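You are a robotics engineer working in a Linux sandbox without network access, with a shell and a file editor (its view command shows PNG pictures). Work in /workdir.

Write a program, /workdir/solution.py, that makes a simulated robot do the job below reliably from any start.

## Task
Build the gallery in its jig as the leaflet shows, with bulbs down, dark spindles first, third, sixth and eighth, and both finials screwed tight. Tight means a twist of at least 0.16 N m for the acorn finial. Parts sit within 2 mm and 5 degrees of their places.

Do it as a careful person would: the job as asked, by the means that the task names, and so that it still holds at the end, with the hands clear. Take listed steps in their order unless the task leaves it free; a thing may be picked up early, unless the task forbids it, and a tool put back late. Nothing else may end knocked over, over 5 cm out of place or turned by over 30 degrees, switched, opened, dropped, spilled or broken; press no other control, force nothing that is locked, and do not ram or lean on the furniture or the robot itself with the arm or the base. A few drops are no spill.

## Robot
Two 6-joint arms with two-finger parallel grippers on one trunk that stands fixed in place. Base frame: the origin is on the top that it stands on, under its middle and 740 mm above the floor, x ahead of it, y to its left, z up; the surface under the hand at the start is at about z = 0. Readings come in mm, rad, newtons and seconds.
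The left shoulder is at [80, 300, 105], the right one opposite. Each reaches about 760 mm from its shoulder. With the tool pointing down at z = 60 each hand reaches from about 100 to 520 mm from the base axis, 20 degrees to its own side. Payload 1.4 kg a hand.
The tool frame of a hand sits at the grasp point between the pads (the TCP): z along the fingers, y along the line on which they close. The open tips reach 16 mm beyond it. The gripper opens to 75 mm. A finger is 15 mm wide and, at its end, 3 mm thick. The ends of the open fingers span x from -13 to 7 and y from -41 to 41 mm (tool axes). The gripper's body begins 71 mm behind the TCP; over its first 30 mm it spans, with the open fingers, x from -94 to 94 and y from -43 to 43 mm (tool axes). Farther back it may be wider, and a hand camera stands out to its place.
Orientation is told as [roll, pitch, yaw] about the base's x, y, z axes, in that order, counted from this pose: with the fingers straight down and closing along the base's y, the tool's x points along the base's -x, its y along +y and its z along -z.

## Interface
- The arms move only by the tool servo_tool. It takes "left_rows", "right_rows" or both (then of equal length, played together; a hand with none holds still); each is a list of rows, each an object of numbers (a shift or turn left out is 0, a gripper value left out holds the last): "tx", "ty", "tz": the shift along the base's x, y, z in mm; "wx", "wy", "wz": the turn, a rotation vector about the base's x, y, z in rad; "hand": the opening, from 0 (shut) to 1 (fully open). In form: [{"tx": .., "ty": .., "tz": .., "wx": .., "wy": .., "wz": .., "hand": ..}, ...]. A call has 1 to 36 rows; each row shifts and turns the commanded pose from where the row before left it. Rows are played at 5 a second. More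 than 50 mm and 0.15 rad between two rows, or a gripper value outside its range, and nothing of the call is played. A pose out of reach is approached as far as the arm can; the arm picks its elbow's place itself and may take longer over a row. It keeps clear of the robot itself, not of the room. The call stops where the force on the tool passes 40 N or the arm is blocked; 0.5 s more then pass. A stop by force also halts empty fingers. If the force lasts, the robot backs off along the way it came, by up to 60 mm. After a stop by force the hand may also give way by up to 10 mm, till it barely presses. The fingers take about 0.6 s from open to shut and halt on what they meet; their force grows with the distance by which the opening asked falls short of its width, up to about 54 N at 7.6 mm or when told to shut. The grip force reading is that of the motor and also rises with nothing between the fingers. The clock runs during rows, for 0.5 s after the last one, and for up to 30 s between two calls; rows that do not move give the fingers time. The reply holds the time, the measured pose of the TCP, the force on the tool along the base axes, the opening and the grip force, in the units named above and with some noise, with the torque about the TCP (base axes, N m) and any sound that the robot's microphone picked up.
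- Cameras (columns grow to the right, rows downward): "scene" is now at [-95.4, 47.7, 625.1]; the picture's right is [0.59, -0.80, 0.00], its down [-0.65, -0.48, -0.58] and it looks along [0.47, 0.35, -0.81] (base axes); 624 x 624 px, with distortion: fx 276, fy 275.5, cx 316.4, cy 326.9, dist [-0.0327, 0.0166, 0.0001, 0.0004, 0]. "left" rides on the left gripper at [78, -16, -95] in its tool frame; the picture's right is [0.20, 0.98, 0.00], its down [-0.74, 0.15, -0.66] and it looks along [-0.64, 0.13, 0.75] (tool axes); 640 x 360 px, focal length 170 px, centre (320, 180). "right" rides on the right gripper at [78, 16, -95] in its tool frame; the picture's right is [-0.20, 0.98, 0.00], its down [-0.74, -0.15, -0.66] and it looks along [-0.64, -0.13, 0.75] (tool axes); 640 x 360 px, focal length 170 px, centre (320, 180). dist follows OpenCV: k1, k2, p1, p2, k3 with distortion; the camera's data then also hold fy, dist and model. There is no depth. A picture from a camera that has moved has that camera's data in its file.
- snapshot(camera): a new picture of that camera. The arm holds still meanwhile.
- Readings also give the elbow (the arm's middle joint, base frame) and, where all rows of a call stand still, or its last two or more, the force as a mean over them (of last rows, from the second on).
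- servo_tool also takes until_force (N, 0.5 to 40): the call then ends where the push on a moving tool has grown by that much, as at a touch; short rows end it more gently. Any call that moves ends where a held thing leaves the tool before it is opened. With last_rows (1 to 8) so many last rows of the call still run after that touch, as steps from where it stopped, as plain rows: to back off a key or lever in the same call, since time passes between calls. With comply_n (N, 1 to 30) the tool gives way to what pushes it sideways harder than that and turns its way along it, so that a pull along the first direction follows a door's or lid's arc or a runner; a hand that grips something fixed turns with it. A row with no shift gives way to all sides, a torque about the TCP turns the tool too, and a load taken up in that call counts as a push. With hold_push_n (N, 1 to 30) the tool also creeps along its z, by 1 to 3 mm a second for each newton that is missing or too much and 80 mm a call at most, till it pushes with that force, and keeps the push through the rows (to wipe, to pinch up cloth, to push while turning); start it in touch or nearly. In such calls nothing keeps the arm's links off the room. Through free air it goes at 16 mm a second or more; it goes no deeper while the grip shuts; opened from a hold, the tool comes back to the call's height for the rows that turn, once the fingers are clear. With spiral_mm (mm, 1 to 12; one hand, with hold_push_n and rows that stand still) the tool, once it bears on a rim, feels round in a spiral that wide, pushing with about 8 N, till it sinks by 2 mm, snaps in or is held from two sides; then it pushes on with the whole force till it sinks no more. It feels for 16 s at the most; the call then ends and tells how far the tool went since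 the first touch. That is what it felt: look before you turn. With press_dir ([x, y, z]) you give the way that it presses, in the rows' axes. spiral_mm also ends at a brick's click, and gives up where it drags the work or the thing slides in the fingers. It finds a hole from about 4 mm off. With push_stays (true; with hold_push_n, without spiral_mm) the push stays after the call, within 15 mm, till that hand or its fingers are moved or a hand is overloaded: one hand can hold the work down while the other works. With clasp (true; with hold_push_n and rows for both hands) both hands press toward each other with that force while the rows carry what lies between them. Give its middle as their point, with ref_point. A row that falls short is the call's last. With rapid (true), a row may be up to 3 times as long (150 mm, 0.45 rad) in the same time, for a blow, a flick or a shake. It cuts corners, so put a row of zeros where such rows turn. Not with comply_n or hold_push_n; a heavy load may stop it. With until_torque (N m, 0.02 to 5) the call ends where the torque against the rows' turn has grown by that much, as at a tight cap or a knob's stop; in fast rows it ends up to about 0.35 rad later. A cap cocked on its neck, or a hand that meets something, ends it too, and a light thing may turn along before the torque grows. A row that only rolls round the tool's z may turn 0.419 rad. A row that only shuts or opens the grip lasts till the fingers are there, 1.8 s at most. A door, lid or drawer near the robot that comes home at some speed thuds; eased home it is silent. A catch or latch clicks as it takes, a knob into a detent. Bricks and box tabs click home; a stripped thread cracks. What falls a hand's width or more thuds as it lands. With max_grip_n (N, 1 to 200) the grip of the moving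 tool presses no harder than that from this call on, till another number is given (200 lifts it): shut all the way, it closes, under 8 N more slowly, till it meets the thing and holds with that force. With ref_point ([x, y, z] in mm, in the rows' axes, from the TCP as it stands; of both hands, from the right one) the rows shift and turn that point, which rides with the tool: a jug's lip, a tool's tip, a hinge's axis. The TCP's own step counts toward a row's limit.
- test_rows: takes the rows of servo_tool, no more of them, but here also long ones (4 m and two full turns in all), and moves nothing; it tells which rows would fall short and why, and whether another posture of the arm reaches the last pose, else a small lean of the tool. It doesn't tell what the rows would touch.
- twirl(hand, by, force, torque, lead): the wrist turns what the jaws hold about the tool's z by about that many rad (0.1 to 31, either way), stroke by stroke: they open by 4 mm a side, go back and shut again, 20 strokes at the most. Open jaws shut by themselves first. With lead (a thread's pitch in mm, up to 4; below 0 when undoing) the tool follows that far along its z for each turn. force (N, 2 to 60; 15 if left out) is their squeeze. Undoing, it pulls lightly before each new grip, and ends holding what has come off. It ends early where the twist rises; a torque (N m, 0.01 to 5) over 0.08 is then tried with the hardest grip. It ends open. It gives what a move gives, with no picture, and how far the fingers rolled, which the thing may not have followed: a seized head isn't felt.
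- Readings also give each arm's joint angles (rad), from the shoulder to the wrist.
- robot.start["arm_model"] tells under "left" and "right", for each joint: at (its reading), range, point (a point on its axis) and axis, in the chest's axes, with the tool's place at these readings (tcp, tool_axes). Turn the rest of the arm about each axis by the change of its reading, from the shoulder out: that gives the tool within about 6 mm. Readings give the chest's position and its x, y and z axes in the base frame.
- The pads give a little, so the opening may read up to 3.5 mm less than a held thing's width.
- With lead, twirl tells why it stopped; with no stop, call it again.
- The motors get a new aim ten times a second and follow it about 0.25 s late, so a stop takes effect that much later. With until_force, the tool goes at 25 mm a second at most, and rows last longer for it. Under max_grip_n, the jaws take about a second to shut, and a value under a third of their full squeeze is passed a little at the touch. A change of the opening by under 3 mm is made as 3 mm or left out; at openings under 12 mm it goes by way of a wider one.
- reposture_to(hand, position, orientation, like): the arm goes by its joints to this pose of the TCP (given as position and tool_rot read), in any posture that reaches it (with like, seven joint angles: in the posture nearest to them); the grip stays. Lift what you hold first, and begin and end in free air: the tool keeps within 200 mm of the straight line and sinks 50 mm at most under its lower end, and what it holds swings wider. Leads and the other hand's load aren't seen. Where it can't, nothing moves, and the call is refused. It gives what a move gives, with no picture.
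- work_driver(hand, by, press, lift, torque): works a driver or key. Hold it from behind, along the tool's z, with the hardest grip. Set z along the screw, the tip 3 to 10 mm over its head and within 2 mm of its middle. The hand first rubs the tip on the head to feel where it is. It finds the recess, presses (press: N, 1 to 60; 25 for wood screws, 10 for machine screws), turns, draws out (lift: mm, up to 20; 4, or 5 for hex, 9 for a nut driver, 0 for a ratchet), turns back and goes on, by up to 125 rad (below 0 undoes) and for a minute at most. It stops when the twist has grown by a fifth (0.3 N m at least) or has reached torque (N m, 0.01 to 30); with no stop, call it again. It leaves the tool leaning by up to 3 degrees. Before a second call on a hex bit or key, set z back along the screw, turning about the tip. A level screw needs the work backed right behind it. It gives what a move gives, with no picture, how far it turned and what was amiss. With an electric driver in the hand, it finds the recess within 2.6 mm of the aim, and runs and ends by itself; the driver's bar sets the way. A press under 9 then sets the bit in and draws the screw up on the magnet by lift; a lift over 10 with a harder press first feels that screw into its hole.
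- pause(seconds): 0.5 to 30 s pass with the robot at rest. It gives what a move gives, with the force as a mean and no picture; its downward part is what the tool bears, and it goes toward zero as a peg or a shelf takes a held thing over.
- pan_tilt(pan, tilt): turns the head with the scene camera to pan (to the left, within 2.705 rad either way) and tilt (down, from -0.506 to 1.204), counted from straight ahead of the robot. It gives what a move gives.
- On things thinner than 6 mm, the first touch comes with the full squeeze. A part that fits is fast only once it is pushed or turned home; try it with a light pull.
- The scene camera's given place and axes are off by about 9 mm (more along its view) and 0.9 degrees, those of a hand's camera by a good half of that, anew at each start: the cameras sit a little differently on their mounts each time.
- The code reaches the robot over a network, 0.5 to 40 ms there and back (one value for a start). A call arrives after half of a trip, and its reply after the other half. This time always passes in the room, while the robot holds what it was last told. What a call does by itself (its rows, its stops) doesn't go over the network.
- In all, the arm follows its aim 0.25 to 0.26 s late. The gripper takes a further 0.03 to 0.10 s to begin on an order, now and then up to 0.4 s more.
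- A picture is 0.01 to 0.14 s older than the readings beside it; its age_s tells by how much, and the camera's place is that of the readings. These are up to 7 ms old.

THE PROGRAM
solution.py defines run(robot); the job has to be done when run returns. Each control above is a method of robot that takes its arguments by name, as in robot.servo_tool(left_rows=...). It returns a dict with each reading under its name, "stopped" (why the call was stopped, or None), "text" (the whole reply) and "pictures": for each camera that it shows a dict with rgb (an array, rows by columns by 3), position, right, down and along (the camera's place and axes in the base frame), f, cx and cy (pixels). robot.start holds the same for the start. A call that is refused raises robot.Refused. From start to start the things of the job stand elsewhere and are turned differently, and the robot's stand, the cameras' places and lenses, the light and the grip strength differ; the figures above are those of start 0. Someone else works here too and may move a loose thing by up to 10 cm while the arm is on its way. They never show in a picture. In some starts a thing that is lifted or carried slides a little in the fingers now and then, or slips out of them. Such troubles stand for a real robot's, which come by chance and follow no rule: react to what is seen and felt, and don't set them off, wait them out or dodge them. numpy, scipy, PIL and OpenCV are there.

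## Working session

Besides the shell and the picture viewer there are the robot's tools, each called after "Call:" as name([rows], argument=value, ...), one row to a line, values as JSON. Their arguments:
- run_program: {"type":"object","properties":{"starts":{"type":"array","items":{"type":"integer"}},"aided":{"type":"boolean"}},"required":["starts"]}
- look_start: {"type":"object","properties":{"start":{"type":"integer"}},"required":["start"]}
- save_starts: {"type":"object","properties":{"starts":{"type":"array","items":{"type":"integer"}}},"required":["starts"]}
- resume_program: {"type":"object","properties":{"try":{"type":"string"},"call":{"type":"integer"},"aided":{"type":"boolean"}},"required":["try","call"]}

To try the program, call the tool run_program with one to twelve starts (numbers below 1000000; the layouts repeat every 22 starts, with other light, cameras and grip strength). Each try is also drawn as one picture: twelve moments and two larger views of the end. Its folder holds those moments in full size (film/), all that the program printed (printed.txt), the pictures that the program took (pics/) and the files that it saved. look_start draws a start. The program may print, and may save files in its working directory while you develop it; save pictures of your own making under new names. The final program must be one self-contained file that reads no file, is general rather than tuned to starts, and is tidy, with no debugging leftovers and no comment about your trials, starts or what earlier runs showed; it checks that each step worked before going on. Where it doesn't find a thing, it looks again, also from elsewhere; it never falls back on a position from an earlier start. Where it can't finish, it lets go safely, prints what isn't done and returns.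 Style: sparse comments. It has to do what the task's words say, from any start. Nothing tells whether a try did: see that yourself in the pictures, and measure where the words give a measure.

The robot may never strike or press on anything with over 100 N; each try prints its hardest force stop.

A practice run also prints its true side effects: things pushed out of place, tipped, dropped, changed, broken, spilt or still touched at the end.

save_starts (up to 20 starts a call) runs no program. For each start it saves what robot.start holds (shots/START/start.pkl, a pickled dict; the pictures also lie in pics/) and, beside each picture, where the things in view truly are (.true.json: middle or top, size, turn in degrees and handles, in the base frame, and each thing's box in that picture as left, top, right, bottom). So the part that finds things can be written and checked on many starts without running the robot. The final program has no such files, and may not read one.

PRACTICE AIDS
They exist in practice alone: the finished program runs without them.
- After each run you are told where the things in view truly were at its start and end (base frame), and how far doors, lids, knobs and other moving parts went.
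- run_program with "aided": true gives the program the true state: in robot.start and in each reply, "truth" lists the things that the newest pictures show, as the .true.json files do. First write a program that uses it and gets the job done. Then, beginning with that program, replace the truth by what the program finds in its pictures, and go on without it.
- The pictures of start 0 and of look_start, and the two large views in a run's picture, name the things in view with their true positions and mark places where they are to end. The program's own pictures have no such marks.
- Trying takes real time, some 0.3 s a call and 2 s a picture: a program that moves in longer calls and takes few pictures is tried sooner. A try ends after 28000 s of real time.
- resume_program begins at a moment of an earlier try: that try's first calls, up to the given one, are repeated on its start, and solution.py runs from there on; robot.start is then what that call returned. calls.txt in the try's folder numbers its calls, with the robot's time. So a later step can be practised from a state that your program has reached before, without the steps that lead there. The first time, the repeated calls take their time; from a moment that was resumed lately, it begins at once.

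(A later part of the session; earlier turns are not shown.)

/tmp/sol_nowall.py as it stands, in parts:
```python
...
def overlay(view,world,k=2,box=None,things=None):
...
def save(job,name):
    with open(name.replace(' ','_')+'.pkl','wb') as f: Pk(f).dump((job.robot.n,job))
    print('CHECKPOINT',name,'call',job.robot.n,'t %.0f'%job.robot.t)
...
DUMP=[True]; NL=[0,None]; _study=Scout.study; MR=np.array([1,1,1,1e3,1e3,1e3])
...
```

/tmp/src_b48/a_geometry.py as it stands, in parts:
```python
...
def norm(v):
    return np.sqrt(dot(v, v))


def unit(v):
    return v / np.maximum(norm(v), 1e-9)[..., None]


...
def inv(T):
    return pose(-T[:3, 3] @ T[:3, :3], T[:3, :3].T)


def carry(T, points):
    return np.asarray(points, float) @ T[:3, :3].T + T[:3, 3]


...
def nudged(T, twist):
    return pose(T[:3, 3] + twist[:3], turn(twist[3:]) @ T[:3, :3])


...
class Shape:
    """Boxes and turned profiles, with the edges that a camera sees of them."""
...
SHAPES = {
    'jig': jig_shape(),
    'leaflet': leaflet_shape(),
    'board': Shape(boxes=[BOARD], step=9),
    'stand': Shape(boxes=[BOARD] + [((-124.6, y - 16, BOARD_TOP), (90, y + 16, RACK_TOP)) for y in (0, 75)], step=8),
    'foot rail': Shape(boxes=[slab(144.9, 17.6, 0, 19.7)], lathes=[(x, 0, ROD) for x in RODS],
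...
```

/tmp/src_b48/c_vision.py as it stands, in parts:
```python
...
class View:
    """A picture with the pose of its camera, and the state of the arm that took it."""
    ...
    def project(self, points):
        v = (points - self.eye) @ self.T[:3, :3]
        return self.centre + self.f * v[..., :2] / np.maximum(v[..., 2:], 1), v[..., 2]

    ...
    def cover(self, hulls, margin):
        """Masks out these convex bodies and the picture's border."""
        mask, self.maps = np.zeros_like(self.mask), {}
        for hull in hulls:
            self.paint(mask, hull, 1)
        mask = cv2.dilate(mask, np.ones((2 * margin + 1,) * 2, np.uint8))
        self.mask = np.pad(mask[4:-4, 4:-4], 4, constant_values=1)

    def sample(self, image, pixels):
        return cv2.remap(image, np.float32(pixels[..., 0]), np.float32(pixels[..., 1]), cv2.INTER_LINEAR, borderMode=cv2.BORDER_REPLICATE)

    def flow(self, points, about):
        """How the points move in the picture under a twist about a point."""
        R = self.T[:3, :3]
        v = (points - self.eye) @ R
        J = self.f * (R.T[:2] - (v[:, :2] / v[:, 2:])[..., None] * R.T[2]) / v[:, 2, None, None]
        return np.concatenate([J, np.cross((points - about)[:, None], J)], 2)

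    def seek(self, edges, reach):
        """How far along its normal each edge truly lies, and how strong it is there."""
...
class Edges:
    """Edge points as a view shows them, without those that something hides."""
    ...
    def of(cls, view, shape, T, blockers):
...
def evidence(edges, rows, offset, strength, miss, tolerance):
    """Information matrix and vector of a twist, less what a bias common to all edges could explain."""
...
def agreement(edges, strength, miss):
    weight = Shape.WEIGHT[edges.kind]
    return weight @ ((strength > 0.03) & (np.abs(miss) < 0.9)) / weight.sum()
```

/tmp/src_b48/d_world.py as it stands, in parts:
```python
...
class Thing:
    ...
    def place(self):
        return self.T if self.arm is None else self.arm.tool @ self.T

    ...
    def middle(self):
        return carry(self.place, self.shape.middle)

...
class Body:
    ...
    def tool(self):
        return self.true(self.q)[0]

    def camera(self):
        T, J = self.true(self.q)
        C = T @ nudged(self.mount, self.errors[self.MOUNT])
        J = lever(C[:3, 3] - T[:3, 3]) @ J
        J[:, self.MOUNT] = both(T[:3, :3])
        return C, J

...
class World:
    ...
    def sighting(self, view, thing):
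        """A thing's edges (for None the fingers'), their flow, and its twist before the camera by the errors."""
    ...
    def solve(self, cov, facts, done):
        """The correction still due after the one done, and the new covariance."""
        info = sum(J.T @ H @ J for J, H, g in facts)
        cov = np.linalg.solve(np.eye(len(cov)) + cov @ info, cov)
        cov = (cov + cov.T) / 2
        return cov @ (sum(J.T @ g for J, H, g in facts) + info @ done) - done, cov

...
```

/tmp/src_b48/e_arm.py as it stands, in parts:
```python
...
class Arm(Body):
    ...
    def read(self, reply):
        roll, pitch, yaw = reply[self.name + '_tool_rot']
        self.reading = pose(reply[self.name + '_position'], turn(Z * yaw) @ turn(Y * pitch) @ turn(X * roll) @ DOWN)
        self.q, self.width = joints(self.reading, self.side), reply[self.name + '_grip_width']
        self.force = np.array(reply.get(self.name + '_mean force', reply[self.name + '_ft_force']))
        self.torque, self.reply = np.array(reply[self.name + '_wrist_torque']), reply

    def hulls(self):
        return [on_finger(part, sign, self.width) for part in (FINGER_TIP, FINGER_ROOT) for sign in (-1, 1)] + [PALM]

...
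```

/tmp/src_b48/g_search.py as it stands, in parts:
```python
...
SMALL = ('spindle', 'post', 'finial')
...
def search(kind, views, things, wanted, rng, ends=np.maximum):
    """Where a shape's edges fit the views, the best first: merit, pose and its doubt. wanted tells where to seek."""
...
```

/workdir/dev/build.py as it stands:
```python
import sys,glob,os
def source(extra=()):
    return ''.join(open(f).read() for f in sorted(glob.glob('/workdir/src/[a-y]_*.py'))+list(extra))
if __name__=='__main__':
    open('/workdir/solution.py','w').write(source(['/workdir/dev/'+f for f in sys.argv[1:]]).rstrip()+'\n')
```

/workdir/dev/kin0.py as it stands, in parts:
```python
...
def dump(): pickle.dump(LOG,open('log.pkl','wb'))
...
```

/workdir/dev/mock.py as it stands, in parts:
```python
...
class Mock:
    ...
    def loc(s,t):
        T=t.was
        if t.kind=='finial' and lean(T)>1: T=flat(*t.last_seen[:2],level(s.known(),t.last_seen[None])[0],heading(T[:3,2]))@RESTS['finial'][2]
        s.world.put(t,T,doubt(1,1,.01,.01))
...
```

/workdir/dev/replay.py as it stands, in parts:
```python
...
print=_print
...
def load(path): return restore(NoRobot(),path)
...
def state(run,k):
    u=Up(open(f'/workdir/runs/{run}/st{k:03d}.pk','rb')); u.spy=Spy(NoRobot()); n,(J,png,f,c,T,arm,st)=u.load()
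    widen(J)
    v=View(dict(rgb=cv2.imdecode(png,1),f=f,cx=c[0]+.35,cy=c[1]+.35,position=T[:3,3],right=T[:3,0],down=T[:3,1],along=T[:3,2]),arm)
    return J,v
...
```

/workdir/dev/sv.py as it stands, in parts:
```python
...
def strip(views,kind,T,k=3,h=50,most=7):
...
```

View /tmp/m.png

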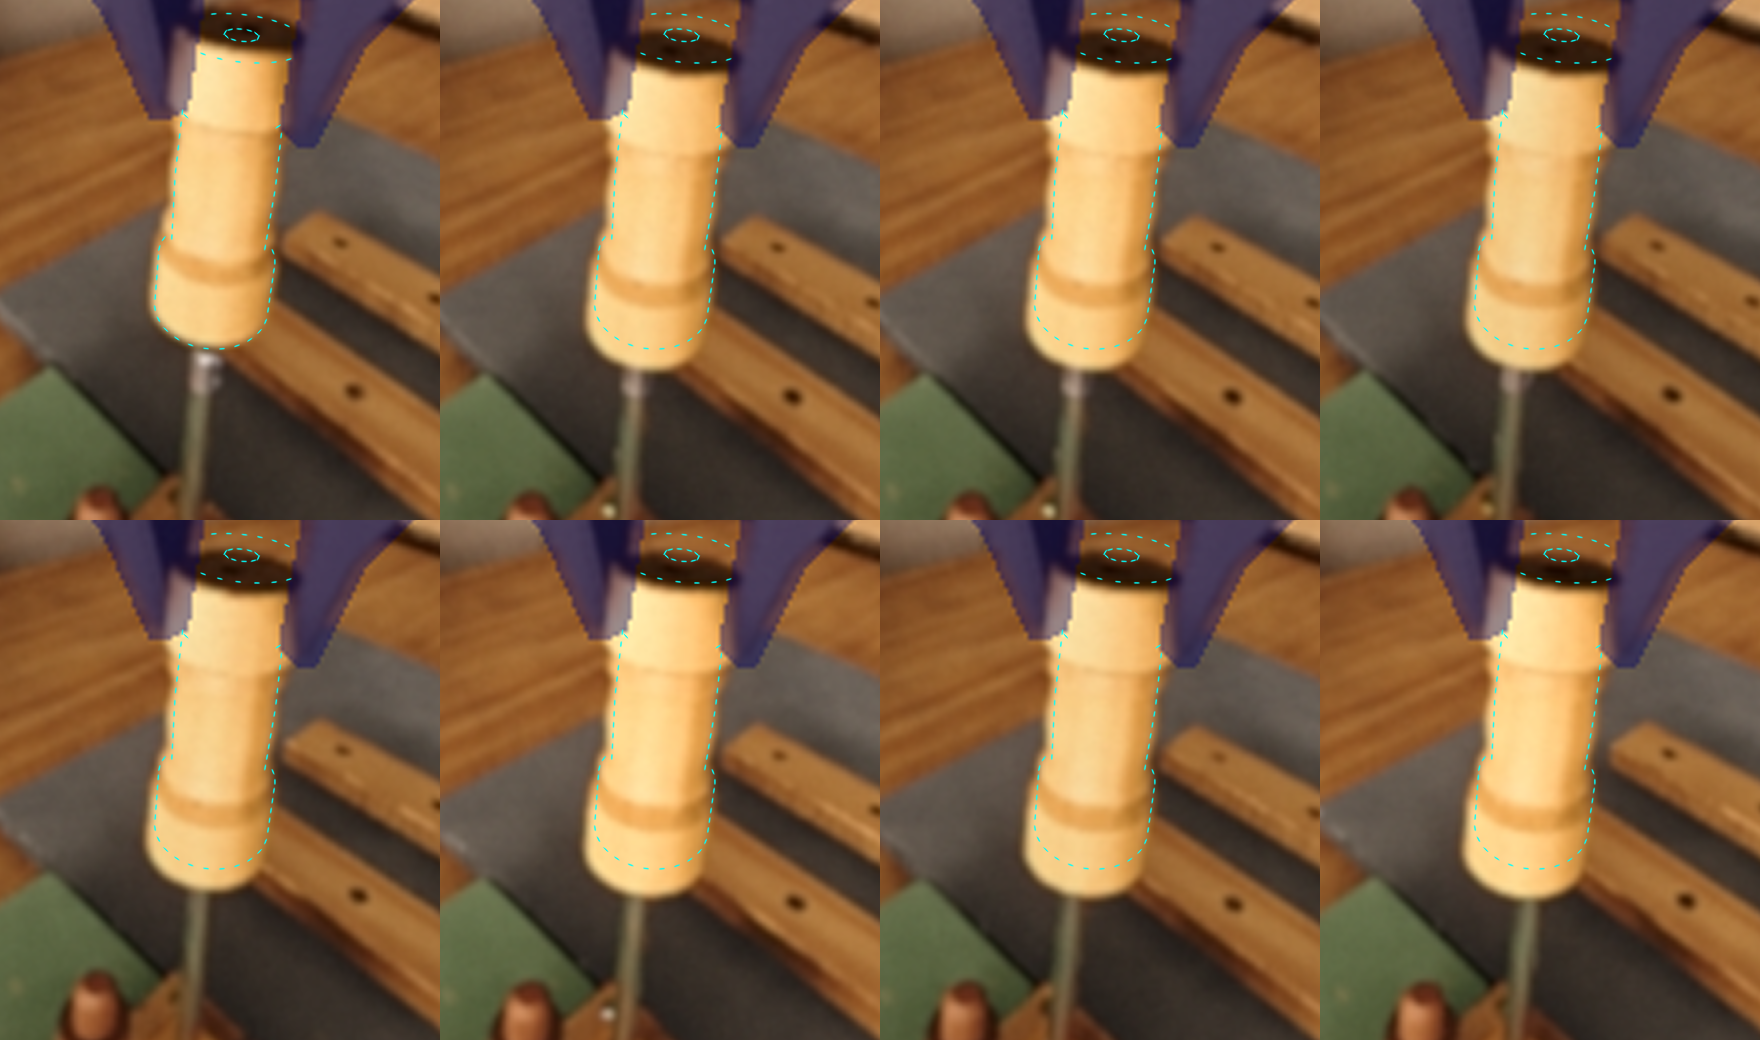

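```bash
cd /workdir && cat > /tmp/prof.py <<'E'
exec(open('/workdir/dev/replay.py').read())
for run,k in (('049_start499',88),('049_start499',75)):
    J,v=state(run,k)
    a=J.arms[0]; w=J.world; t=a.held; DUMP[0]=False
    v.T=a.camera()[0]; v.cover([carry(a.tool,h) for h in a.hulls()],2)
    e,fl,_=w.sighting(v,t); off,st=v.seek(e,np.full(len(e),2.5))
    print(run,k)
    for kind in range(3):
        m=e.kind==kind
        if m.any(): print('kind',kind,'n',m.sum(),'off',np.round(off[m],1))
    i=np.nonzero(e.kind==0)[0]
    for j in i[[3,8,len(i)//2,-8]]:
        ks=np.arange(-4,4.1,1.)
        p=v.sample(v.rgb,(e.pixels[j]+ks[:,None]*e.normal[j])[None])[0]
        print(e.pixels[j],e.normal[j],'off %.1f'%off[j]); print(p.T)
E
python /tmp/prof.py; du -sh runs; df -h /workdir | tail -1; ls runs | sed 's/_.*//' | uniq -c | tr '\n' ' '
```

```text
049_start499 88
kind 0 n 54 off [ 0.7  0.3  0.  -0.2 -0.5 -1.  -0.6 -0.6 -0.6 -0.8 -0.8  1.6  1.   0.4 -0.4  1.   1.3  1.7  0.9  0.9  0.6  1.   1.   0.9  0.8  0.7  2.5  2.1  0.7  0.6  0.9  1.1  1.1  0.6  0.8  1.6  2.3  0.4 -0.1
  0.4  0.5  0.7  0.7  1.4  0.9  0.4  0.2  0.6  0.9  0.6  0.3  0.2  1.5  0.7]
kind 1 n 10 off [ 1.7  9.   1.2  9.   2.3  2.3 -0.8 -1.1  9.   2.2]
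kind 2 n 8 off [9.  9.  9.  9.  2.5 1.9 9.  1.3]
[335.29  99.88] [ 0.53 -0.85] off -0.2
[[250 248 238 201 139  83  68  66  66]
 [211 213 205 172 114  62  51  51  51]
 [141 145 141 118  74  38  37  41  43]]
[317.05  99.55] [-0.54 -0.84] off -0.6
[[236 234 226 202 171 152 146 146 146]
 [175 173 166 145 115  96  90  91  91]
 [ 95  94  90  75  54  42  40  42  43]]
[336.26 130.59] [1.   0.05] off 2.1
[[252 252 251 247 239 219 181 137 111]
 [213 211 207 199 188 169 139 104  86]
 [144 141 135 128 119 109  91  73  67]]
[311.38 133.25] [-0.99 -0.17] off 0.2
[[235 224 212 193 163 129 104  95  92]
 [172 160 148 135 116  96  83  80  79]
 [ 93  80  72  69  67  64  65  68  70]]
049_start499 75
kind 0 n 53 off [-0.5 -0.1 -0.   0.   0.  -0.2  0.3 -0.1 -0.1 -0.1 -0.3 -1.2  1.6 -0.8  0.6  0.8  0.8  0.8  0.6  0.5  0.6  0.6  0.7  1.4  1.4  1.5  1.8  1.2  0.7 -0.5 -0.6 -0.2 -0.  -0.4 -0.7 -0.8  0.5  1.  -0.
  0.6  1.   1.3  1.7  1.2  0.4 -0.1 -0.   0.2 -0.  -0.4 -0.8 -0.   0.7]
kind 1 n 10 off [-0.3 -0.  -0.2  0.2  0.1  0.2  0.3 -0.1  0.1 -0.1]
kind 2 n 8 off [ 0.2  0.1  0.2  0.1 -0.1 -0.3  0.7  1.6]
[334.75 102.31] [ 0.52 -0.85] off 0.0
[[ 86  88  89 100 137 173 191 192 191]
 [ 42  44  47  65 109 152 174 177 175]
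 [ 17  19  25  47  94 139 161 164 162]]
[316.73 101.94] [-0.53 -0.85] off -0.1
[[ 87  86  85  98 133 169 182 183 181]
 [ 39  39  43  64 108 150 167 168 167]
 [ 15  17  23  47  94 137 154 155 153]]
[339.55 119.8 ] [1.   0.08] off 1.8
[[132 151 169 184 184 155 105  71  63]
 [ 82  98 114 129 133 110  68  40  35]
 [ 40  48  57  68  74  60  30  13  13]]
[311.54 132.57] [-0.99 -0.17] off -0.1
[[ 88  88  91 118 170 213 234 237 237]
 [ 42  42  49  80 136 179 199 200 199]
 [ 18  19  26  56 108 148 164 162 159]]
16G	runs
/dev/vda        252G   18G   64G  22% /
      1 002       1 004       1 005       2 006       1 007       1 008       1 009       2 010       1 011       2 012       1 013       1 014       1 015       1 016       1 017       1 018       1 019       1 020       1 021      11 022      11 023       4 024       2 025       1 026       2 027       1 028       2 029       6 030       1 031       1 032       6 033       8 034       1 035      10 036      12 037       1 038      10 039      10 040       1 041       1 042       4 043       2 044      11 045       1 046       1 047      11 048       1 049 
```

```bash
cd /workdir && for d in runs/03[3-9]_* runs/04*; do n=$(ls $d | grep -c '^st.*pk$'); [ $n -gt 0 ] && echo -n "$(basename $d):$n "; done; echo; cat > /tmp/held.py <<'E'
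import re,glob,json
out=[]
for f in sorted(glob.glob('/workdir/runs/0[34]*_start*/log.txt')):
    run=f.split('/')[-2]; seq=[]
    for l in open(f):
        m=re.match(r'  look (\d+) .*\*(\w\w)(\d+)',l)
        if m: seq.append((int(m[1]),m[2],int(m[3])))
        if l.startswith('LETGO'):
            if seq: out.append((run,seq,l.strip()))
            seq=[]
        if l.startswith('PLAN'): seq=[]
json.dump(out,open('/tmp/held.json','w'))
import numpy as np
for k in ('po','sp','fi','to','fo'):
    m=np.array([s[1][2] for r,s,l in out if s[0][1]==k and len(s)>1]); print(k,len(m),np.percentile(m,[0,1,5,10,25,50,75]))
for r,s,l in out:
    if s[0][1] in('po','sp','fi') and len(s)>1 and max(x[2] for x in s)<68: print(r,s[:6],l)
E
python /tmp/held.py
```

```text
033_start44:130 033_start49:131 033_start50:131 033_start52:112 033_start53:126 033_start54:125 034_start56:142 034_start57:119 034_start58:135 034_start59:168 034_start62:64 034_start63:133 034_start64:137 034_start65:15 036_start100:145 036_start101:133 036_start102:208 036_start103:143 036_start104:139 036_start105:141 036_start106:157 036_start107:123 036_start108:153 036_start109:128 037_start110:146 037_start111:47 037_start112:140 037_start113:120 037_start114:152 037_start115:124 037_start116:129 037_start117:145 037_start118:138 037_start119:123 037_start120:36 037_start121:127 038_start221:134 039_start111:138 039_start120:155 039_start200:142 039_start202:117 039_start204:129 039_start205:180 039_start208:134 039_start214:131 039_start216:148 039_start218:178 041_start315:135 042_start315:15 043_start101:186 043_start120:226 043_start46:200 043_start55:187 044_start101:181 044_start55:188 045_start400:126 045_start401:162 045_start402:132 045_start403:166 045_start404:125 045_start405:114 045_start406:137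 045_start407:134 045_start408:149 045_start409:120 045_start410:131 046_start403:178 047_start403:8 049_start499:152 
po 139 [47.   52.28 60.   63.8  71.   78.   83.  ]
sp 550 [57.   67.49 76.45 81.   86.   90.   93.  ]
fi 142 [ 42.    70.64  81.15  87.1   94.    98.   100.  ]
to 72 [63.   72.23 77.   79.   82.75 88.   93.  ]
fo 69 [73.   79.12 84.4  86.   89.   92.   94.  ]
030_start48 [(66, 'po', 63), (67, 'po', 60)] LETGO post left -0.9 [0. 0. 0.] match 0.69
033_start54 [(63, 'po', 56), (64, 'po', 62)] LETGO post left 0.3 [0.65 0.05 0.01] match 0.72
034_start63 [(67, 'po', 56), (68, 'po', 59), (69, 'po', 61), (70, 'po', 57), (71, 'po', 57), (72, 'po', 63)] LETGO post left -1.3 [ 0. -0.  0.] match 0.68
036_start107 [(66, 'po', 66), (67, 'po', 63)] LETGO post left -0.3 [0.62 0.12 0.01] match 0.74
036_start108 [(68, 'po', 65), (69, 'po', 63)] LETGO post left -1.6 [ 0. -0.  0.] match 0.70
037_start114 [(92, 'po', 64), (93, 'po', 61)] LETGO post left -0.6 [ 0. -0.  0.] match 0.61
037_start115 [(26, 'sp', 56), (27, 'sp', 57)] LETGO spindle left -0.9 [ 0.73 -0.44  0.02] match 0.78
037_start115 [(67, 'po', 62), (68, 'po', 58)] LETGO post left -1.4 [0. 0. 0.] match 0.68
037_start116 [(66, 'po', 63), (67, 'po', 66), (68, 'po', 66)] LETGO post left -0.8 [0.47 0.9  0.  ] match 0.75
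039_start111 [(87, 'po', 65), (88, 'po', 66)] LETGO post left -1.1 [0.54 1.31 0.04] match 0.76
039_start202 [(62, 'po', 58), (63, 'po', 56)] LETGO post left -1.5 [ 0. -0.  0.] match 0.67
039_start208 [(61, 'po', 57), (62, 'po', 64), (63, 'po', 58), (64, 'po', 56), (65, 'po', 56), (66, 'po', 56)] LETGO post left 0.2 [ 0.43 -0.13  0.01] match 0.72
045_start400 [(66, 'po', 53), (67, 'po', 50), (68, 'po', 52), (69, 'po', 56), (70, 'po', 49), (71, 'po', 49)] LETGO post left 1.1 [ 0. -0.  0.] match 0.63
045_start406 [(72, 'po', 53), (73, 'po', 47), (74, 'po', 63)] LETGO post left 0.4 [ 0. -0.  0.] match 0.71
049_start499 [(88, 'po', 58), (89, 'po', 60)] LETGO post left -1.5 [0. 0. 0.] match 0.61
```

```bash
cd /workdir && cat > /tmp/postres.py <<'E'
exec(open('/workdir/dev/replay.py').read())
import re
DUMP[0]=False
rows=[]; tiles=[]
for f in sorted(glob.glob('/workdir/runs/0[34]*_start*/log.txt')):
    run=f.split('/')[-2]
    if run[:3] not in('036','037','039','045','049'): continue
    L=open(f).read().split('\n')
    for i,l in enumerate(L):
        if l.startswith('PLAN post') and re.search(r'lean [012] ',l):
            looks=[]
            for m in L[i+1:i+12]:
                g=re.match(r'  look (\d+) ',m)
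                if g and '*' in m: break
                if g: looks.append(int(g[1]))
            if len(looks)<2: continue
            try: J,v=state(run,looks[-1])
            except Exception as e: print(run,e); continue
            a=v.arm; w=J.world; _study(J,v)
            t=min([x for x in w.things if x.kind=='post'],key=lambda x:norm(x.middle-a.tool[:3,3]))
            if t.match<.6: continue
            e,fl,_=w.sighting(v,t); off,st=v.seek(e,np.full(len(e),2.2)); loc=carry(inv(t.place),e.points); d=v.project(e.points)[1]
            up=t.place[2,2]>0
            for j in range(len(e)):
                rows.append((e.kind[j],loc[j,2] if up else 59.8-loc[j,2],norm(loc[j,:2]),off[j],st[j],d[j]/v.f,abs(e.normal[j,0]),int(run.split('start')[1])))
            if len(tiles)<12 and t.match>.85:
                c=v.project(t.middle[None])[0][0].astype(int); tiles.append(overlay(v,w,5,(c[0]-32,c[1]-48,c[0]+32,c[1]+48),[t]))
R=np.array(rows); np.save('/tmp/postres.npy',R)
for kind in range(3):
    K=R[R[:,0]==kind]
    for z,r in sorted({(round(a,1),round(b,1)) for a,b in K[:,1:3]}):
        m=K[(abs(K[:,1]-z)<.06)&(abs(K[:,2]-r)<.06)]; g=m[(m[:,3]<8)&(m[:,4]>.03)]
        if len(g)>20: print(kind,z,r,len(m),'found %.2f'%(len(g)/len(m)),'px',np.percentile(g[:,3],[25,50,75]),'mm %.2f'%np.median(g[:,3]*g[:,5]))
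Image.fromarray(np.vstack([np.hstack(tiles[i:i+6]) for i in (0,6)])).save('/tmp/m.png')
E
time python /tmp/postres.py
```

```text
0 0.0 11.7 612 found 1.00 px [-0.07  0.04  0.15] mm 0.04
0 1.2 11.7 146 found 1.00 px [-0.12  0.02  0.19] mm 0.01
0 3.7 11.7 146 found 0.99 px [-0.11  0.01  0.17] mm 0.01
0 6.2 11.7 146 found 0.98 px [-0.09  0.03  0.19] mm 0.03
0 8.7 11.7 146 found 0.99 px [-0.03  0.08  0.3 ] mm 0.08
0 11.2 11.7 146 found 0.98 px [-0.03  0.08  0.33] mm 0.07
0 12.4 11.7 370 found 0.99 px [-0.01  0.26  0.73] mm 0.23
0 18.7 9.4 144 found 1.00 px [1.2  1.39 1.57] mm 1.19
0 18.8 9.4 144 found 1.00 px [1.2  1.39 1.57] mm 1.19
0 21.2 9.5 146 found 1.00 px [0.04 0.27 0.55] mm 0.23
0 21.3 9.5 146 found 1.00 px [0.04 0.27 0.55] mm 0.23
0 23.7 9.5 146 found 1.00 px [-0.19 -0.05  0.06] mm -0.04
0 23.8 9.5 146 found 1.00 px [-0.19 -0.05  0.06] mm -0.04
0 26.2 9.6 146 found 1.00 px [-0.01  0.1   0.31] mm 0.08
0 26.3 9.6 146 found 1.00 px [-0.01  0.1   0.31] mm 0.08
0 28.7 9.7 146 found 1.00 px [0.11 0.31 0.45] mm 0.26
0 28.8 9.7 146 found 1.00 px [0.11 0.31 0.45] mm 0.26
0 31.2 9.7 146 found 1.00 px [0.01 0.18 0.39] mm 0.15
0 31.3 9.7 146 found 1.00 px [0.01 0.18 0.39] mm 0.15
0 33.7 9.6 146 found 1.00 px [-0.29 -0.1   0.13] mm -0.09
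0 33.8 9.6 146 found 1.00 px [-0.29 -0.1   0.13] mm -0.09
0 36.2 9.5 146 found 1.00 px [-0.31 -0.12  0.07] mm -0.09
0 36.3 9.5 146 found 1.00 px [-0.31 -0.12  0.07] mm -0.09
0 38.7 9.5 146 found 0.99 px [0.6  0.85 1.02] mm 0.69
0 38.8 9.5 146 found 0.99 px [0.6  0.85 1.02] mm 0.69
0 41.2 9.4 144 found 0.98 px [1.32 1.48 1.68] mm 1.20
0 41.3 9.4 144 found 0.98 px [1.32 1.48 1.68] mm 1.20
0 43.7 9.3 70 found 0.83 px [1.54 1.92 2.08] mm 1.56
0 43.8 9.3 70 found 0.83 px [1.54 1.92 2.08] mm 1.56
0 45.6 9.9 44 found 0.64 px [1.5  1.61 1.77] mm 1.27
0 45.7 9.9 44 found 0.64 px [1.5  1.61 1.77] mm 1.27
0 46.9 11.1 84 found 0.98 px [1.4  1.56 1.69] mm 1.19
0 47.0 11.1 84 found 0.98 px [1.4  1.56 1.69] mm 1.19
0 47.6 11.7 298 found 0.93 px [0.2  0.7  1.06] mm 0.55
0 48.8 11.7 146 found 1.00 px [-0.11  0.04  0.24] mm 0.03
0 51.3 11.7 146 found 1.00 px [-0.1   0.03  0.25] mm 0.03
0 53.7 11.7 146 found 1.00 px [-0.07  0.03  0.25] mm 0.02
0 56.1 11.7 146 found 0.99 px [0.06 0.19 0.35] mm 0.15
0 58.6 11.7 146 found 1.00 px [-0.9   0.42  0.58] mm 0.32
0 59.8 11.7 897 found 0.83 px [-0.16  0.1   0.31] mm 0.08
1 60.0 3.0 656 found 1.00 px [-0.33 -0.16  0.01] mm -0.13
2 16.2 9.3 128 found 0.84 px [1.26 1.79 1.94] mm 1.55
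2 16.3 9.3 128 found 0.84 px [1.26 1.79 1.94] mm 1.55
2 45.6 9.9 102 found 0.64 px [1.51 1.76 1.89] mm 1.33
2 45.7 9.9 102 found 0.64 px [1.51 1.76 1.89] mm 1.33
2 46.9 11.1 62 found 0.52 px [1.53 1.69 1.87] mm 1.30
2 47.0 11.1 62 found 0.52 px [1.53 1.69 1.87] mm 1.30
2 59.8 11.7 803 found 1.00 px [-0.25  0.08  0.35] mm 0.05
real	0m16.414s
user	0m31.019s
sys	0m0.212s
```

View /tmp/m.png

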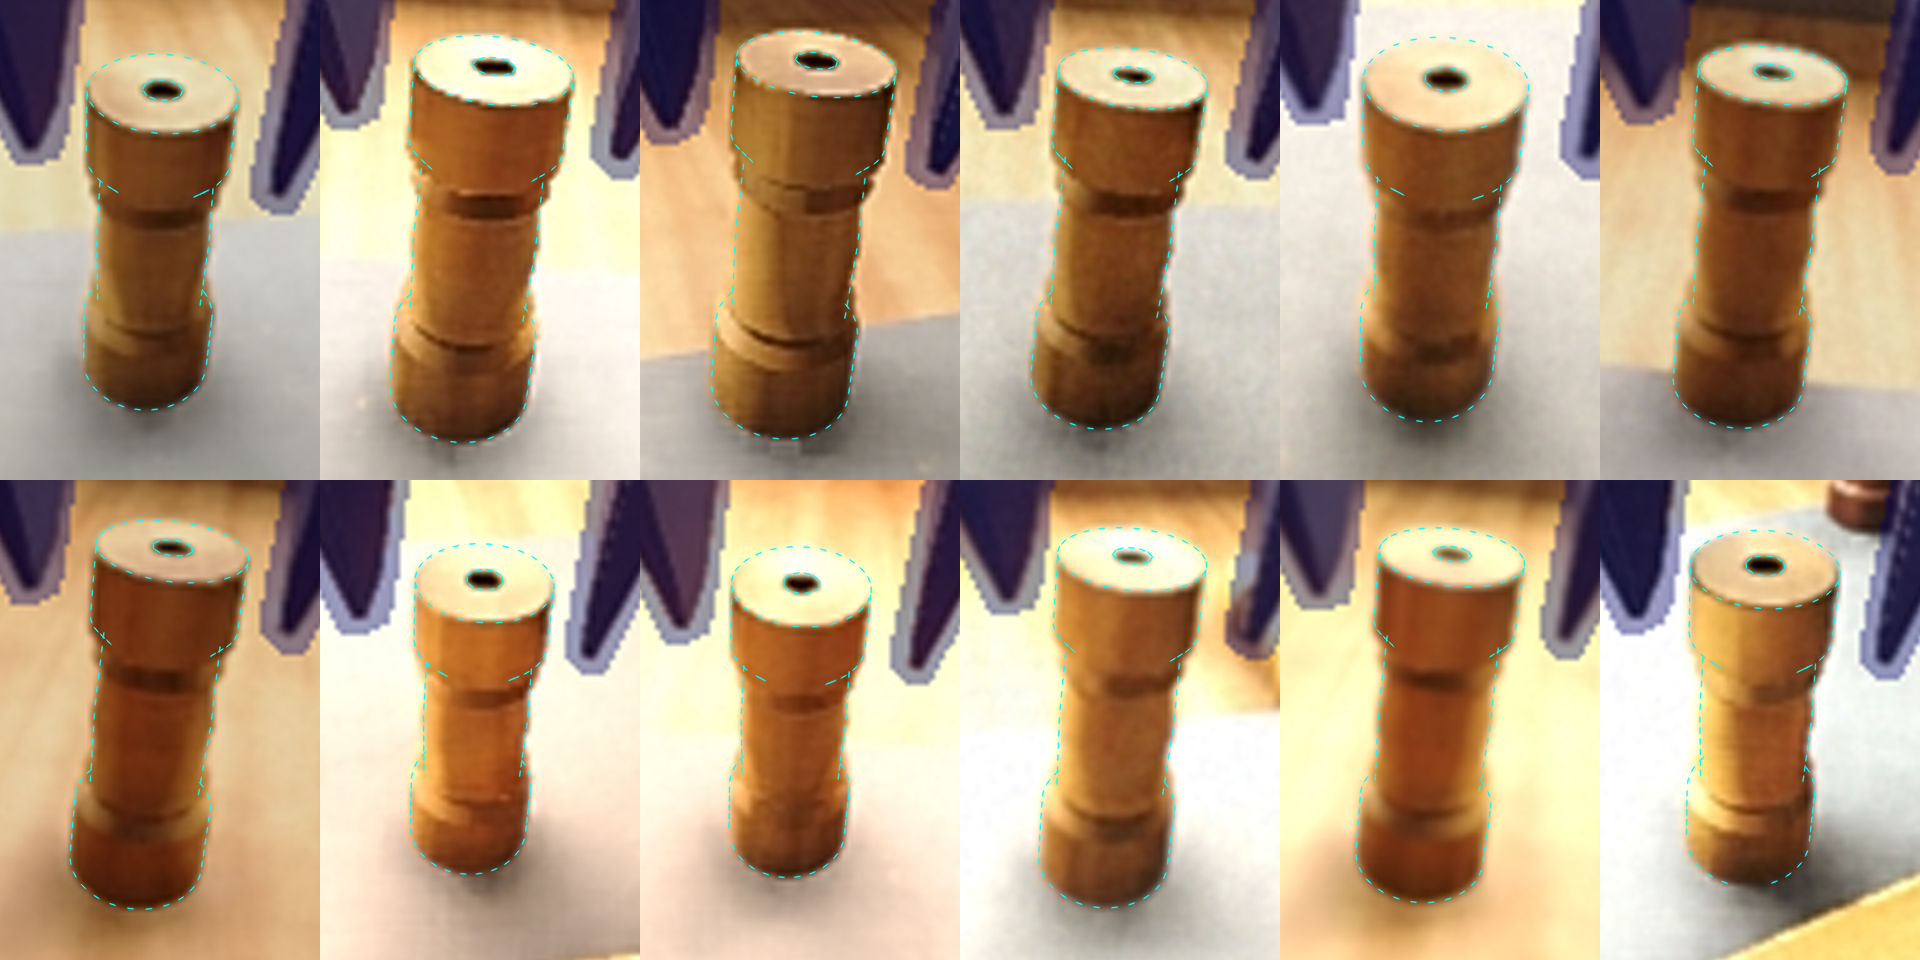

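```bash
cd /workdir && cat > /tmp/collect.py <<'E'
exec(open('/workdir/dev/replay.py').read())
import re
DUMP[0]=False
data={k:[] for k in SMALL}
rng=np.random.default_rng(0)
for f in sorted(glob.glob('/workdir/runs/0[34]*_start*/log.txt')):
    run=f.split('/')[-2]
    if run[:3] not in('036','037','039','045','049'): continue
    L=open(f).read().split('\n'); want=[]
    for i,l in enumerate(L):
        m=re.match(r'PLAN (post|spindle|finial)',l)
        if m and (m[1]!='spindle' or rng.random()<.25):
            free,held=[],[]
            for x in L[i+1:i+60]:
                if x.startswith(('PLAN','LETGO','    press')): break
                g=re.match(r'  look (\d+) ',x)
                if g: (held if '*' in x else free).append(int(g[1]))
            want+=[(m[1],k) for k in free[-1:]+held[1:2]]
    for kind,k in want:
        try: J,v=state(run,k)
        except Exception as e: continue
        a=v.arm; w=J.world; _study(J,v)
        t=a.held or min([x for x in w.things if x.kind==kind],key=lambda x:norm(x.middle-a.tool[:3,3]))
        if t.kind!=kind or t.match<.55: continue
        _,_,Jt=w.sighting(v,t); C=Jt@w.cov@Jt.T
        data[kind].append(dict(run=run,k=k,held=t is a.held,png=cv2.imencode('.png',v.rgb)[1],mask=cv2.imencode('.png',v.mask)[1],f=v.f,c=v.centre,T=v.T,place=t.place,C=C,match=t.match,
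            others=[(o.kind,o.place) for o in w.things if o is not t and norm(o.middle-t.middle)<200]))
pickle.dump(data,open('/tmp/parts.pk','wb')); print({k:len(v) for k,v in data.items()})
E
time python /tmp/collect.py
cat > /tmp/side.py <<'E'
exec(open('/workdir/dev/replay.py').read())
D=pickle.load(open('/tmp/parts.pk','rb'))
rowsI=[]
for kind,H in (('post',60),('spindle',78),('finial',32)):
    def el(d): e=carry(inv(d['place']),d['T'][:3,3])-Z*H/2; return abs(np.arctan2(e[2],norm(e[:2])))
    ds=sorted(D[kind],key=lambda d:el(d)+norm(d['place'][:3,3]-d['T'][:3,3])/600)[:8]; row=[]
    for d in ds:
        rgb=cv2.imdecode(d['png'],1); e=carry(inv(d['place']),d['T'][:3,3]); u=unit(np.cross(Z,e))
        zz,rr=np.meshgrid(np.arange(H+4,-4,-1/8),np.arange(-15,15,1/8),indexing='ij')
        P=carry(d['place'],(rr[...,None]*u+zz[...,None]*Z).reshape(-1,3)); q=(P-d['T'][:3,3])@d['T'][:3,:3]; px=(d['c']+d['f']*q[:,:2]/q[:,2:]).reshape(*zz.shape,2).astype(np.float32)
        im=cv2.remap(rgb,px[...,0],px[...,1],cv2.INTER_CUBIC); prof=SHAPES[kind].lathes[0][1]
        for s in (-1,1): cv2.polylines(im,[np.int32(np.c_[(15+s*prof[:,0])*8,(H+4-prof[:,1])*8])],False,(0,255,255),1)
        cv2.putText(im,'%.0f'%np.degrees(el(d)),(2,12),0,.5,(255,0,255)); row.append(im)
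    rowsI.append(np.hstack(row))
Image.fromarray(np.vstack(rowsI)).save('/tmp/m.png')
E
python /tmp/side.py
```

```text
{'spindle': 152, 'post': 169, 'finial': 125}
real	2m7.402s
user	4m8.940s
sys	0m1.484s
```

View /tmp/m.png

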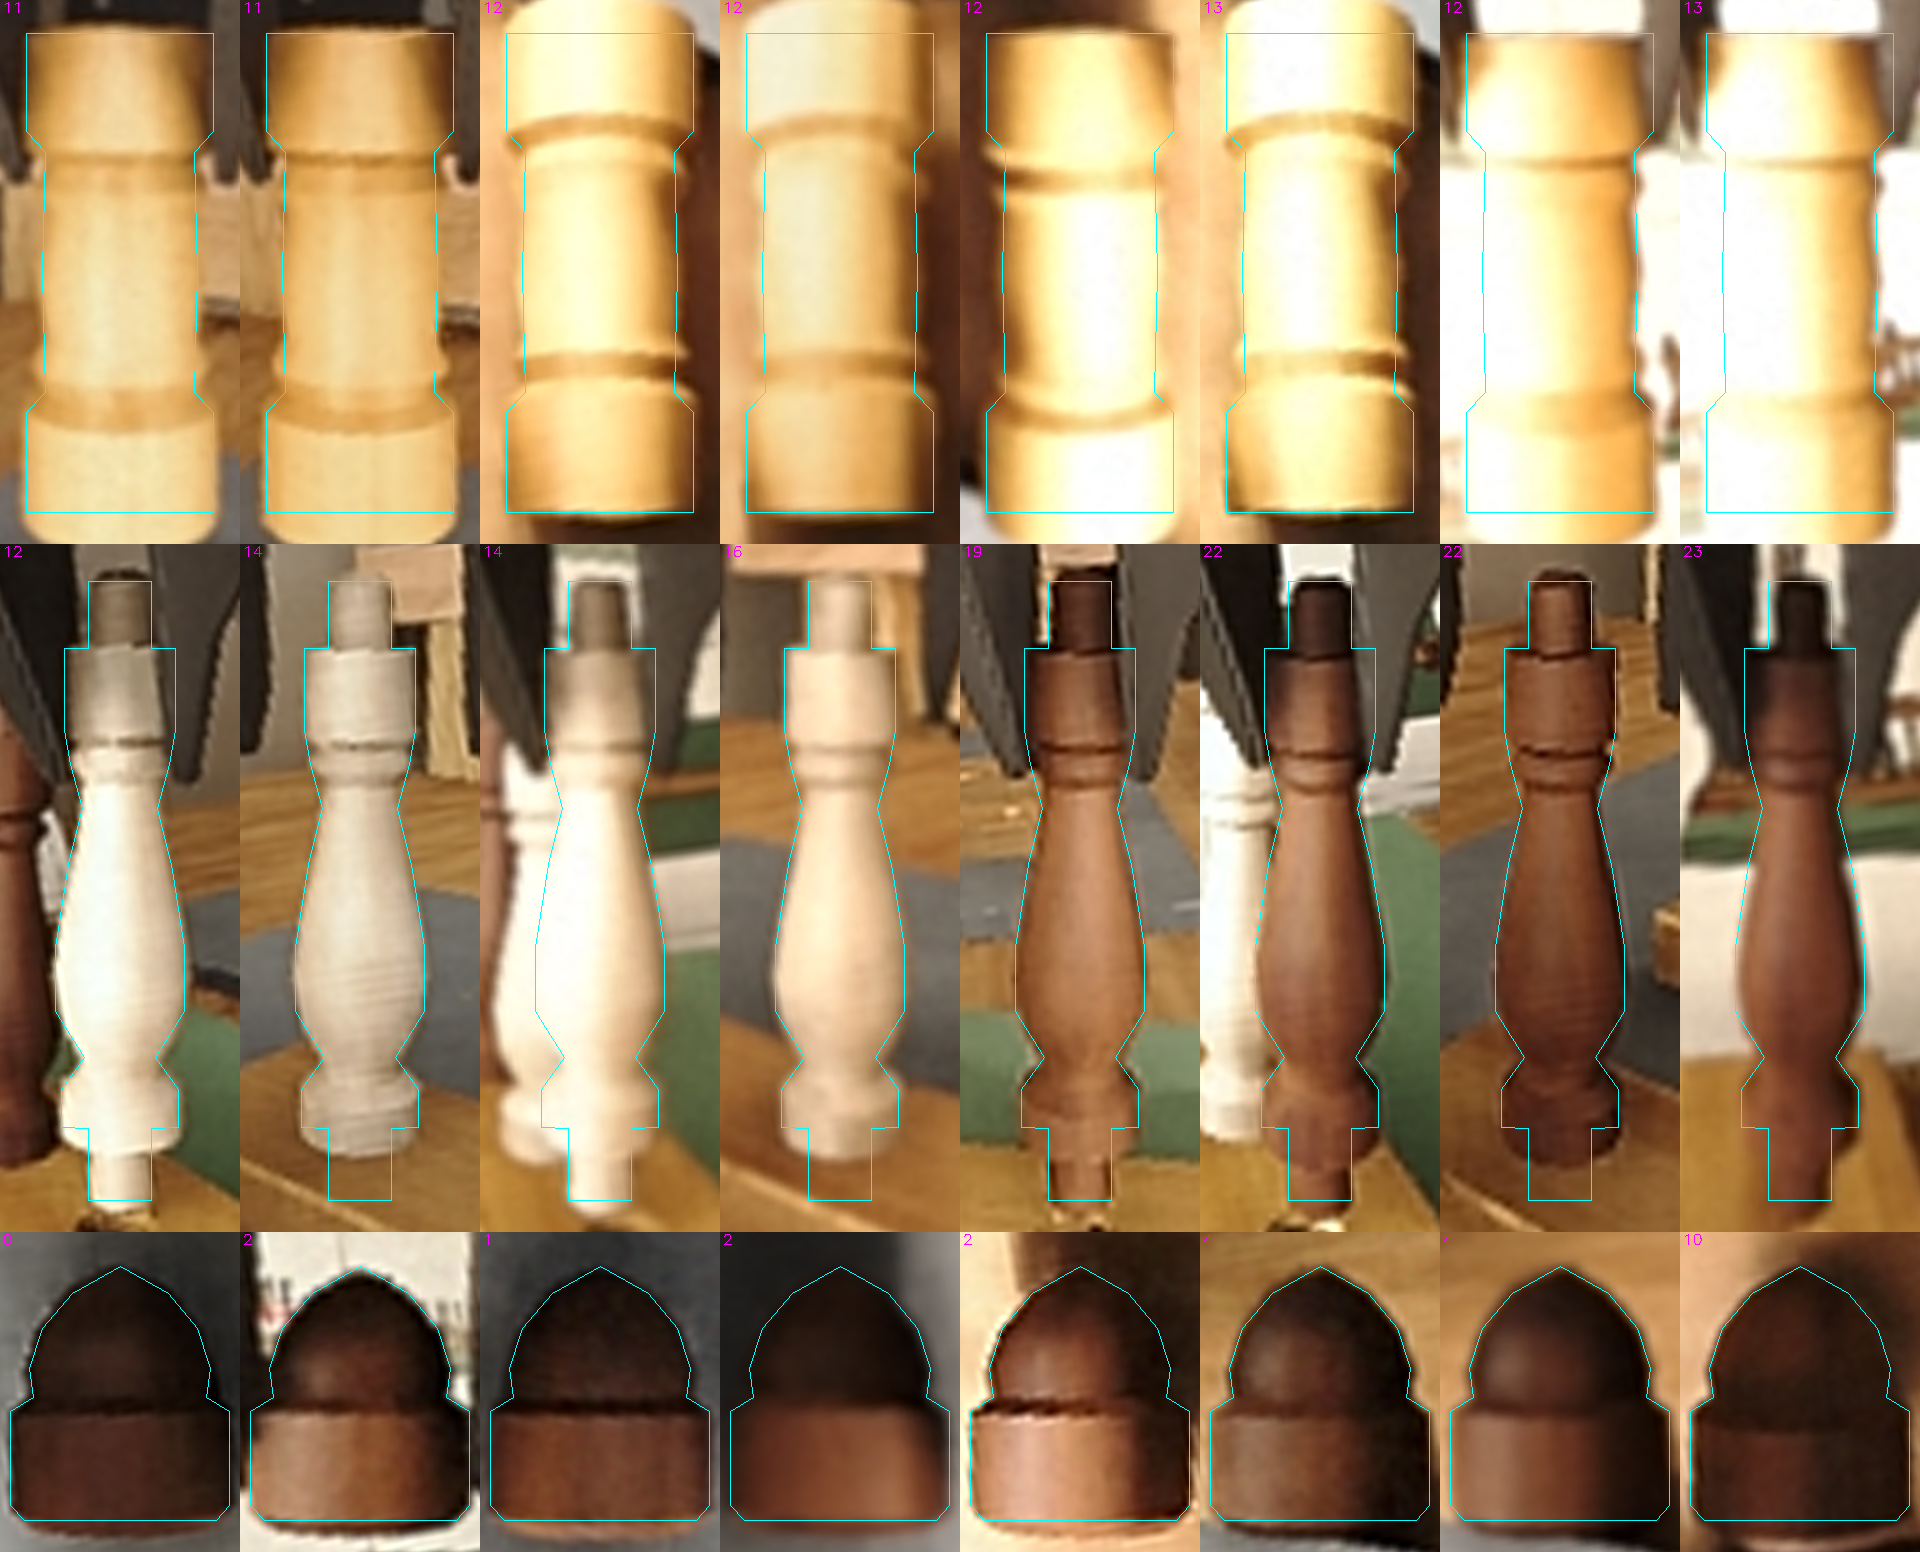

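```bash
cd /workdir && cat > /tmp/pd.py <<'E'
exec(open('/workdir/dev/replay.py').read())
D=pickle.load(open('/tmp/parts.pk','rb'))
def view_of(d):
    T=d['T']; v=View(dict(rgb=cv2.imdecode(d['png'],1),f=d['f'],cx=d['c'][0]+.35,cy=d['c'][1]+.35,position=T[:3,3],right=T[:3,0],down=T[:3,1],along=T[:3,2]))
    v.mask=cv2.imdecode(d['mask'],0); return v
def refit(v,d,shape,T,n=3):
    C=d['C']+np.diag(np.array([.3,.3,.3,.004,.004,.004])**2); done=np.zeros(6)
    for it in range(n):
        e=Edges.of(v,shape,T,[(SHAPES[k],P) for k,P in d['others']]); rows=(e.normal[...,None]*v.flow(e.points,T[:3,3])).sum(1)
        off,st=v.seek(e,np.full(len(e),2.)); step=np.zeros(6)
        for k in range(4):
            H,g=evidence(e,rows,off,st,off-rows@step,2*(.5+.5**k)); step=np.linalg.solve(np.linalg.inv(C)+H,g+H@done)-done
        done=done+step; T=nudged(T,step)
    return T,e,off-rows@step,st
E
cat > /tmp/fitpost.py <<'E'
exec(open('/tmp/pd.py').read())
from scipy.optimize import minimize
ds=D['post']; vs=[view_of(d) for d in ds]
for v in vs: v.light=None
def make(p):
    half=[(0,0),(p[0],0),(p[0],p[1]),(p[2],p[3]),(p[4],p[5]),(p[6],p[7]),(p[8],30)]
    H=p[9]; half[-1]=(p[8],H/2); prof=half+[(r,H-z) for r,z in half[-2::-1]]
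    return Shape(lathes=[(0,0,prof)],holes=[(0,0,60,3,1),(0,0,0,3,-1)],drums=[(0,0,12,0,60)])
def resid(shape,Ts):
    out=[]
    for v,d,T in zip(vs,ds,Ts):
        e=Edges.of(v,shape,T,[]); off,st=v.seek(e,np.full(len(e),2.)); w=Shape.WEIGHT[e.kind]*(st>.03)
        out.append((w*np.exp(-.5*(off/.5)**2)).sum()/Shape.WEIGHT[e.kind].sum())
    return np.mean(out)
def report(shape):
    F=[refit(v,d,shape,d['place']) for v,d in zip(vs,ds)]
    m=np.array([agreement(e,st,miss) for T,e,miss,st in F]); h=np.array([d['held'] for d in ds])
    print('match held',np.percentile(m[h],[0,5,25,50]),'free',np.percentile(m[~h],[0,5,25,50]),'score %.3f'%resid(shape,[f[0] for f in F])); return F
report(SHAPES['post'])
p=np.array([11.8,14,9.5,16.5,11,18.5,9,21.5,10,59.8])
for it in range(3):
    F=report(make(p)); Ts=[f[0] for f in F]; best=resid(make(p),Ts)
    for s in (.5,.25):
        for i in range(10):
            for sg in (1,-1):
                while True:
                    q=p.copy(); q[i]+=sg*s*(.4 if i in(0,8,9) else 1); r=resid(make(q),Ts)
                    if r>best+2e-4: p,best=q,r
                    else: break
    print(p,best)
F=report(make(p))
R=np.vstack([np.c_[e.kind,carry(inv(T),e.points)[:,2],miss,st] for T,e,miss,st in F]); R[:,1]=np.minimum(R[:,1],p[9]-R[:,1]).round(1)
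for k,z in sorted({(a,b) for a,b in R[:,:2]}):
    m=R[(R[:,0]==k)&(R[:,1]==z)]; g=m[(m[:,2]<7)&(m[:,3]>.03)]
    if len(g)>20: print(k,z,len(m),'%.2f'%(len(g)/len(m)),np.percentile(g[:,2],[25,50,75]))
E
time python /tmp/fitpost.py
```

```text
match held [0.58 0.61 0.71 0.76] free [0.64 0.71 0.79 0.82] score 0.646
match held [0.62 0.69 0.81 0.86] free [0.63 0.77 0.86 0.92] score 0.712
[11.8  13.75  9.   16.5  10.5  19.    9.5  22.25 10.2  59.9 ] 0.7458614245055626
match held [0.63 0.78 0.85 0.9 ] free [0.62 0.77 0.87 0.93] score 0.748
[11.8  13.75  9.75 16.25 10.75 18.5   9.5  22.25 10.2  59.9 ] 0.7568373151178448
match held [0.63 0.78 0.86 0.91] free [0.65 0.75 0.88 0.93] score 0.758
[11.8  13.5  11.   16.25 10.75 18.75  9.5  22.25 10.2  59.9 ] 0.7682588428805908
match held [0.61 0.78 0.87 0.92] free [0.67 0.82 0.89 0.95] score 0.769
0.0 0.0 3051 0.93 [-0.19 -0.03  0.12]
0.0 1.3 260 1.00 [-0.21  0.04  0.35]
0.0 1.4 243 0.99 [-0.2   0.06  0.37]
0.0 4.0 260 1.00 [-0.13 -0.    0.21]
0.0 4.1 243 1.00 [-0.13  0.04  0.25]
0.0 6.7 260 1.00 [-0.18 -0.02  0.27]
0.0 6.8 243 1.00 [-0.2  -0.04  0.22]
0.0 9.4 260 1.00 [-0.16  0.01  0.31]
0.0 9.5 243 0.99 [-0.15 -0.01  0.26]
0.0 12.1 260 0.97 [-0.15  0.03  0.29]
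0.0 12.2 243 0.97 [-0.15  0.01  0.25]
0.0 14.9 483 0.98 [-0.37 -0.15  0.04]
0.0 17.5 543 0.98 [-0.47 -0.22  0.03]
0.0 19.6 608 0.98 [-0.31 -0.08  0.21]
0.0 21.4 494 0.98 [-0.24 -0.02  0.25]
0.0 23.5 603 0.98 [-0.29 -0.05  0.21]
0.0 26.1 623 0.98 [-0.4  -0.12  0.15]
0.0 28.7 620 0.99 [-0.35 -0.07  0.25]
1.0 -0.1 1396 0.92 [-0.27 -0.09  0.08]
1.0 0.0 38 0.92 [-0.16 -0.02  0.17]
2.0 -0.0 1298 0.99 [-0.17  0.11  0.43]
real	0m33.535s
user	0m32.076s
sys	0m0.999s
```

```bash
cd /workdir && cat > /tmp/polar.py <<'E'
exec(open('/tmp/pd.py').read())
for kind in ('spindle','finial'):
    R=[]
    for d in D[kind]:
        v=view_of(d); T,e,miss,st=refit(v,d,SHAPES[kind],d['place'])
        g=v.sample(v.rgb.astype(np.float32),e.pixels[:,None]+np.array([-2.,2.])[:,None]*e.normal[:,None]).mean(-1)+40
        c=np.log(g[:,0]/g[:,1]); ok=(e.kind==0)&(st>.03)&(abs(miss)<2)
        R.append(np.c_[c,miss,g.max(1)-40][ok])
    R=np.vstack(R); print(kind)
    for lo,hi in zip([-2,-1,-.6,-.3,-.1,.1,.3,.6],[-1,-.6,-.3,-.1,.1,.3,.6,2]):
        m=R[(R[:,0]>lo)&(R[:,0]<=hi)]
        if len(m)>30: print(lo,hi,len(m),np.percentile(m[:,1],[25,50,75]),' bright>225:',np.median(m[m[:,2]>225,1]) if (m[:,2]>225).sum()>20 else '-','else',np.median(m[m[:,2]<200,1]))
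E
python /tmp/polar.py
```

```text
spindle
-2 -1 637 [-0.38 -0.15  0.02]  bright>225: -0.1089379513501864 else -0.16173847027966748
-1 -0.6 1033 [-0.26 -0.08  0.1 ]  bright>225: - else -0.08170580136668693
-0.6 -0.3 921 [-0.22 -0.01  0.22]  bright>225: - else -0.0049150965188242066
-0.3 -0.1 1105 [-0.31  0.03  0.34]  bright>225: - else 0.025434367227225904
-0.1 0.1 1369 [-0.3   0.01  0.3 ]  bright>225: - else 0.010661090433157133
0.1 0.3 710 [-0.73 -0.13  0.19]  bright>225: - else -0.13995326988714565
0.3 0.6 1097 [-0.26  0.01  0.22]  bright>225: 0.08232928800084631 else -0.02923173042658552
0.6 2 1340 [-0.02  0.14  0.36]  bright>225: 0.13895452871198255 else 0.12491909059880504
finial
-2 -1 1164 [-0.11  0.1   0.33]  bright>225: 0.006033825986026171 else 0.10763549041680043
-1 -0.6 1167 [-0.07  0.09  0.3 ]  bright>225: 0.04767056924039148 else 0.09545796094572415
-0.6 -0.3 855 [0.02 0.15 0.31]  bright>225: 0.08965338272183915 else 0.15502970244671288
-0.3 -0.1 335 [0.07 0.2  0.39]  bright>225: - else 0.1961922728110167
-0.1 0.1 118 [-0.    0.22  0.47]  bright>225: - else 0.22402964343797993
0.1 0.3 48 [-0.34  0.23  0.4 ]  bright>225: - else 0.22938142973683062
0.3 0.6 57 [0.13 0.36 0.54]  bright>225: - else 0.35665549485643944
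```

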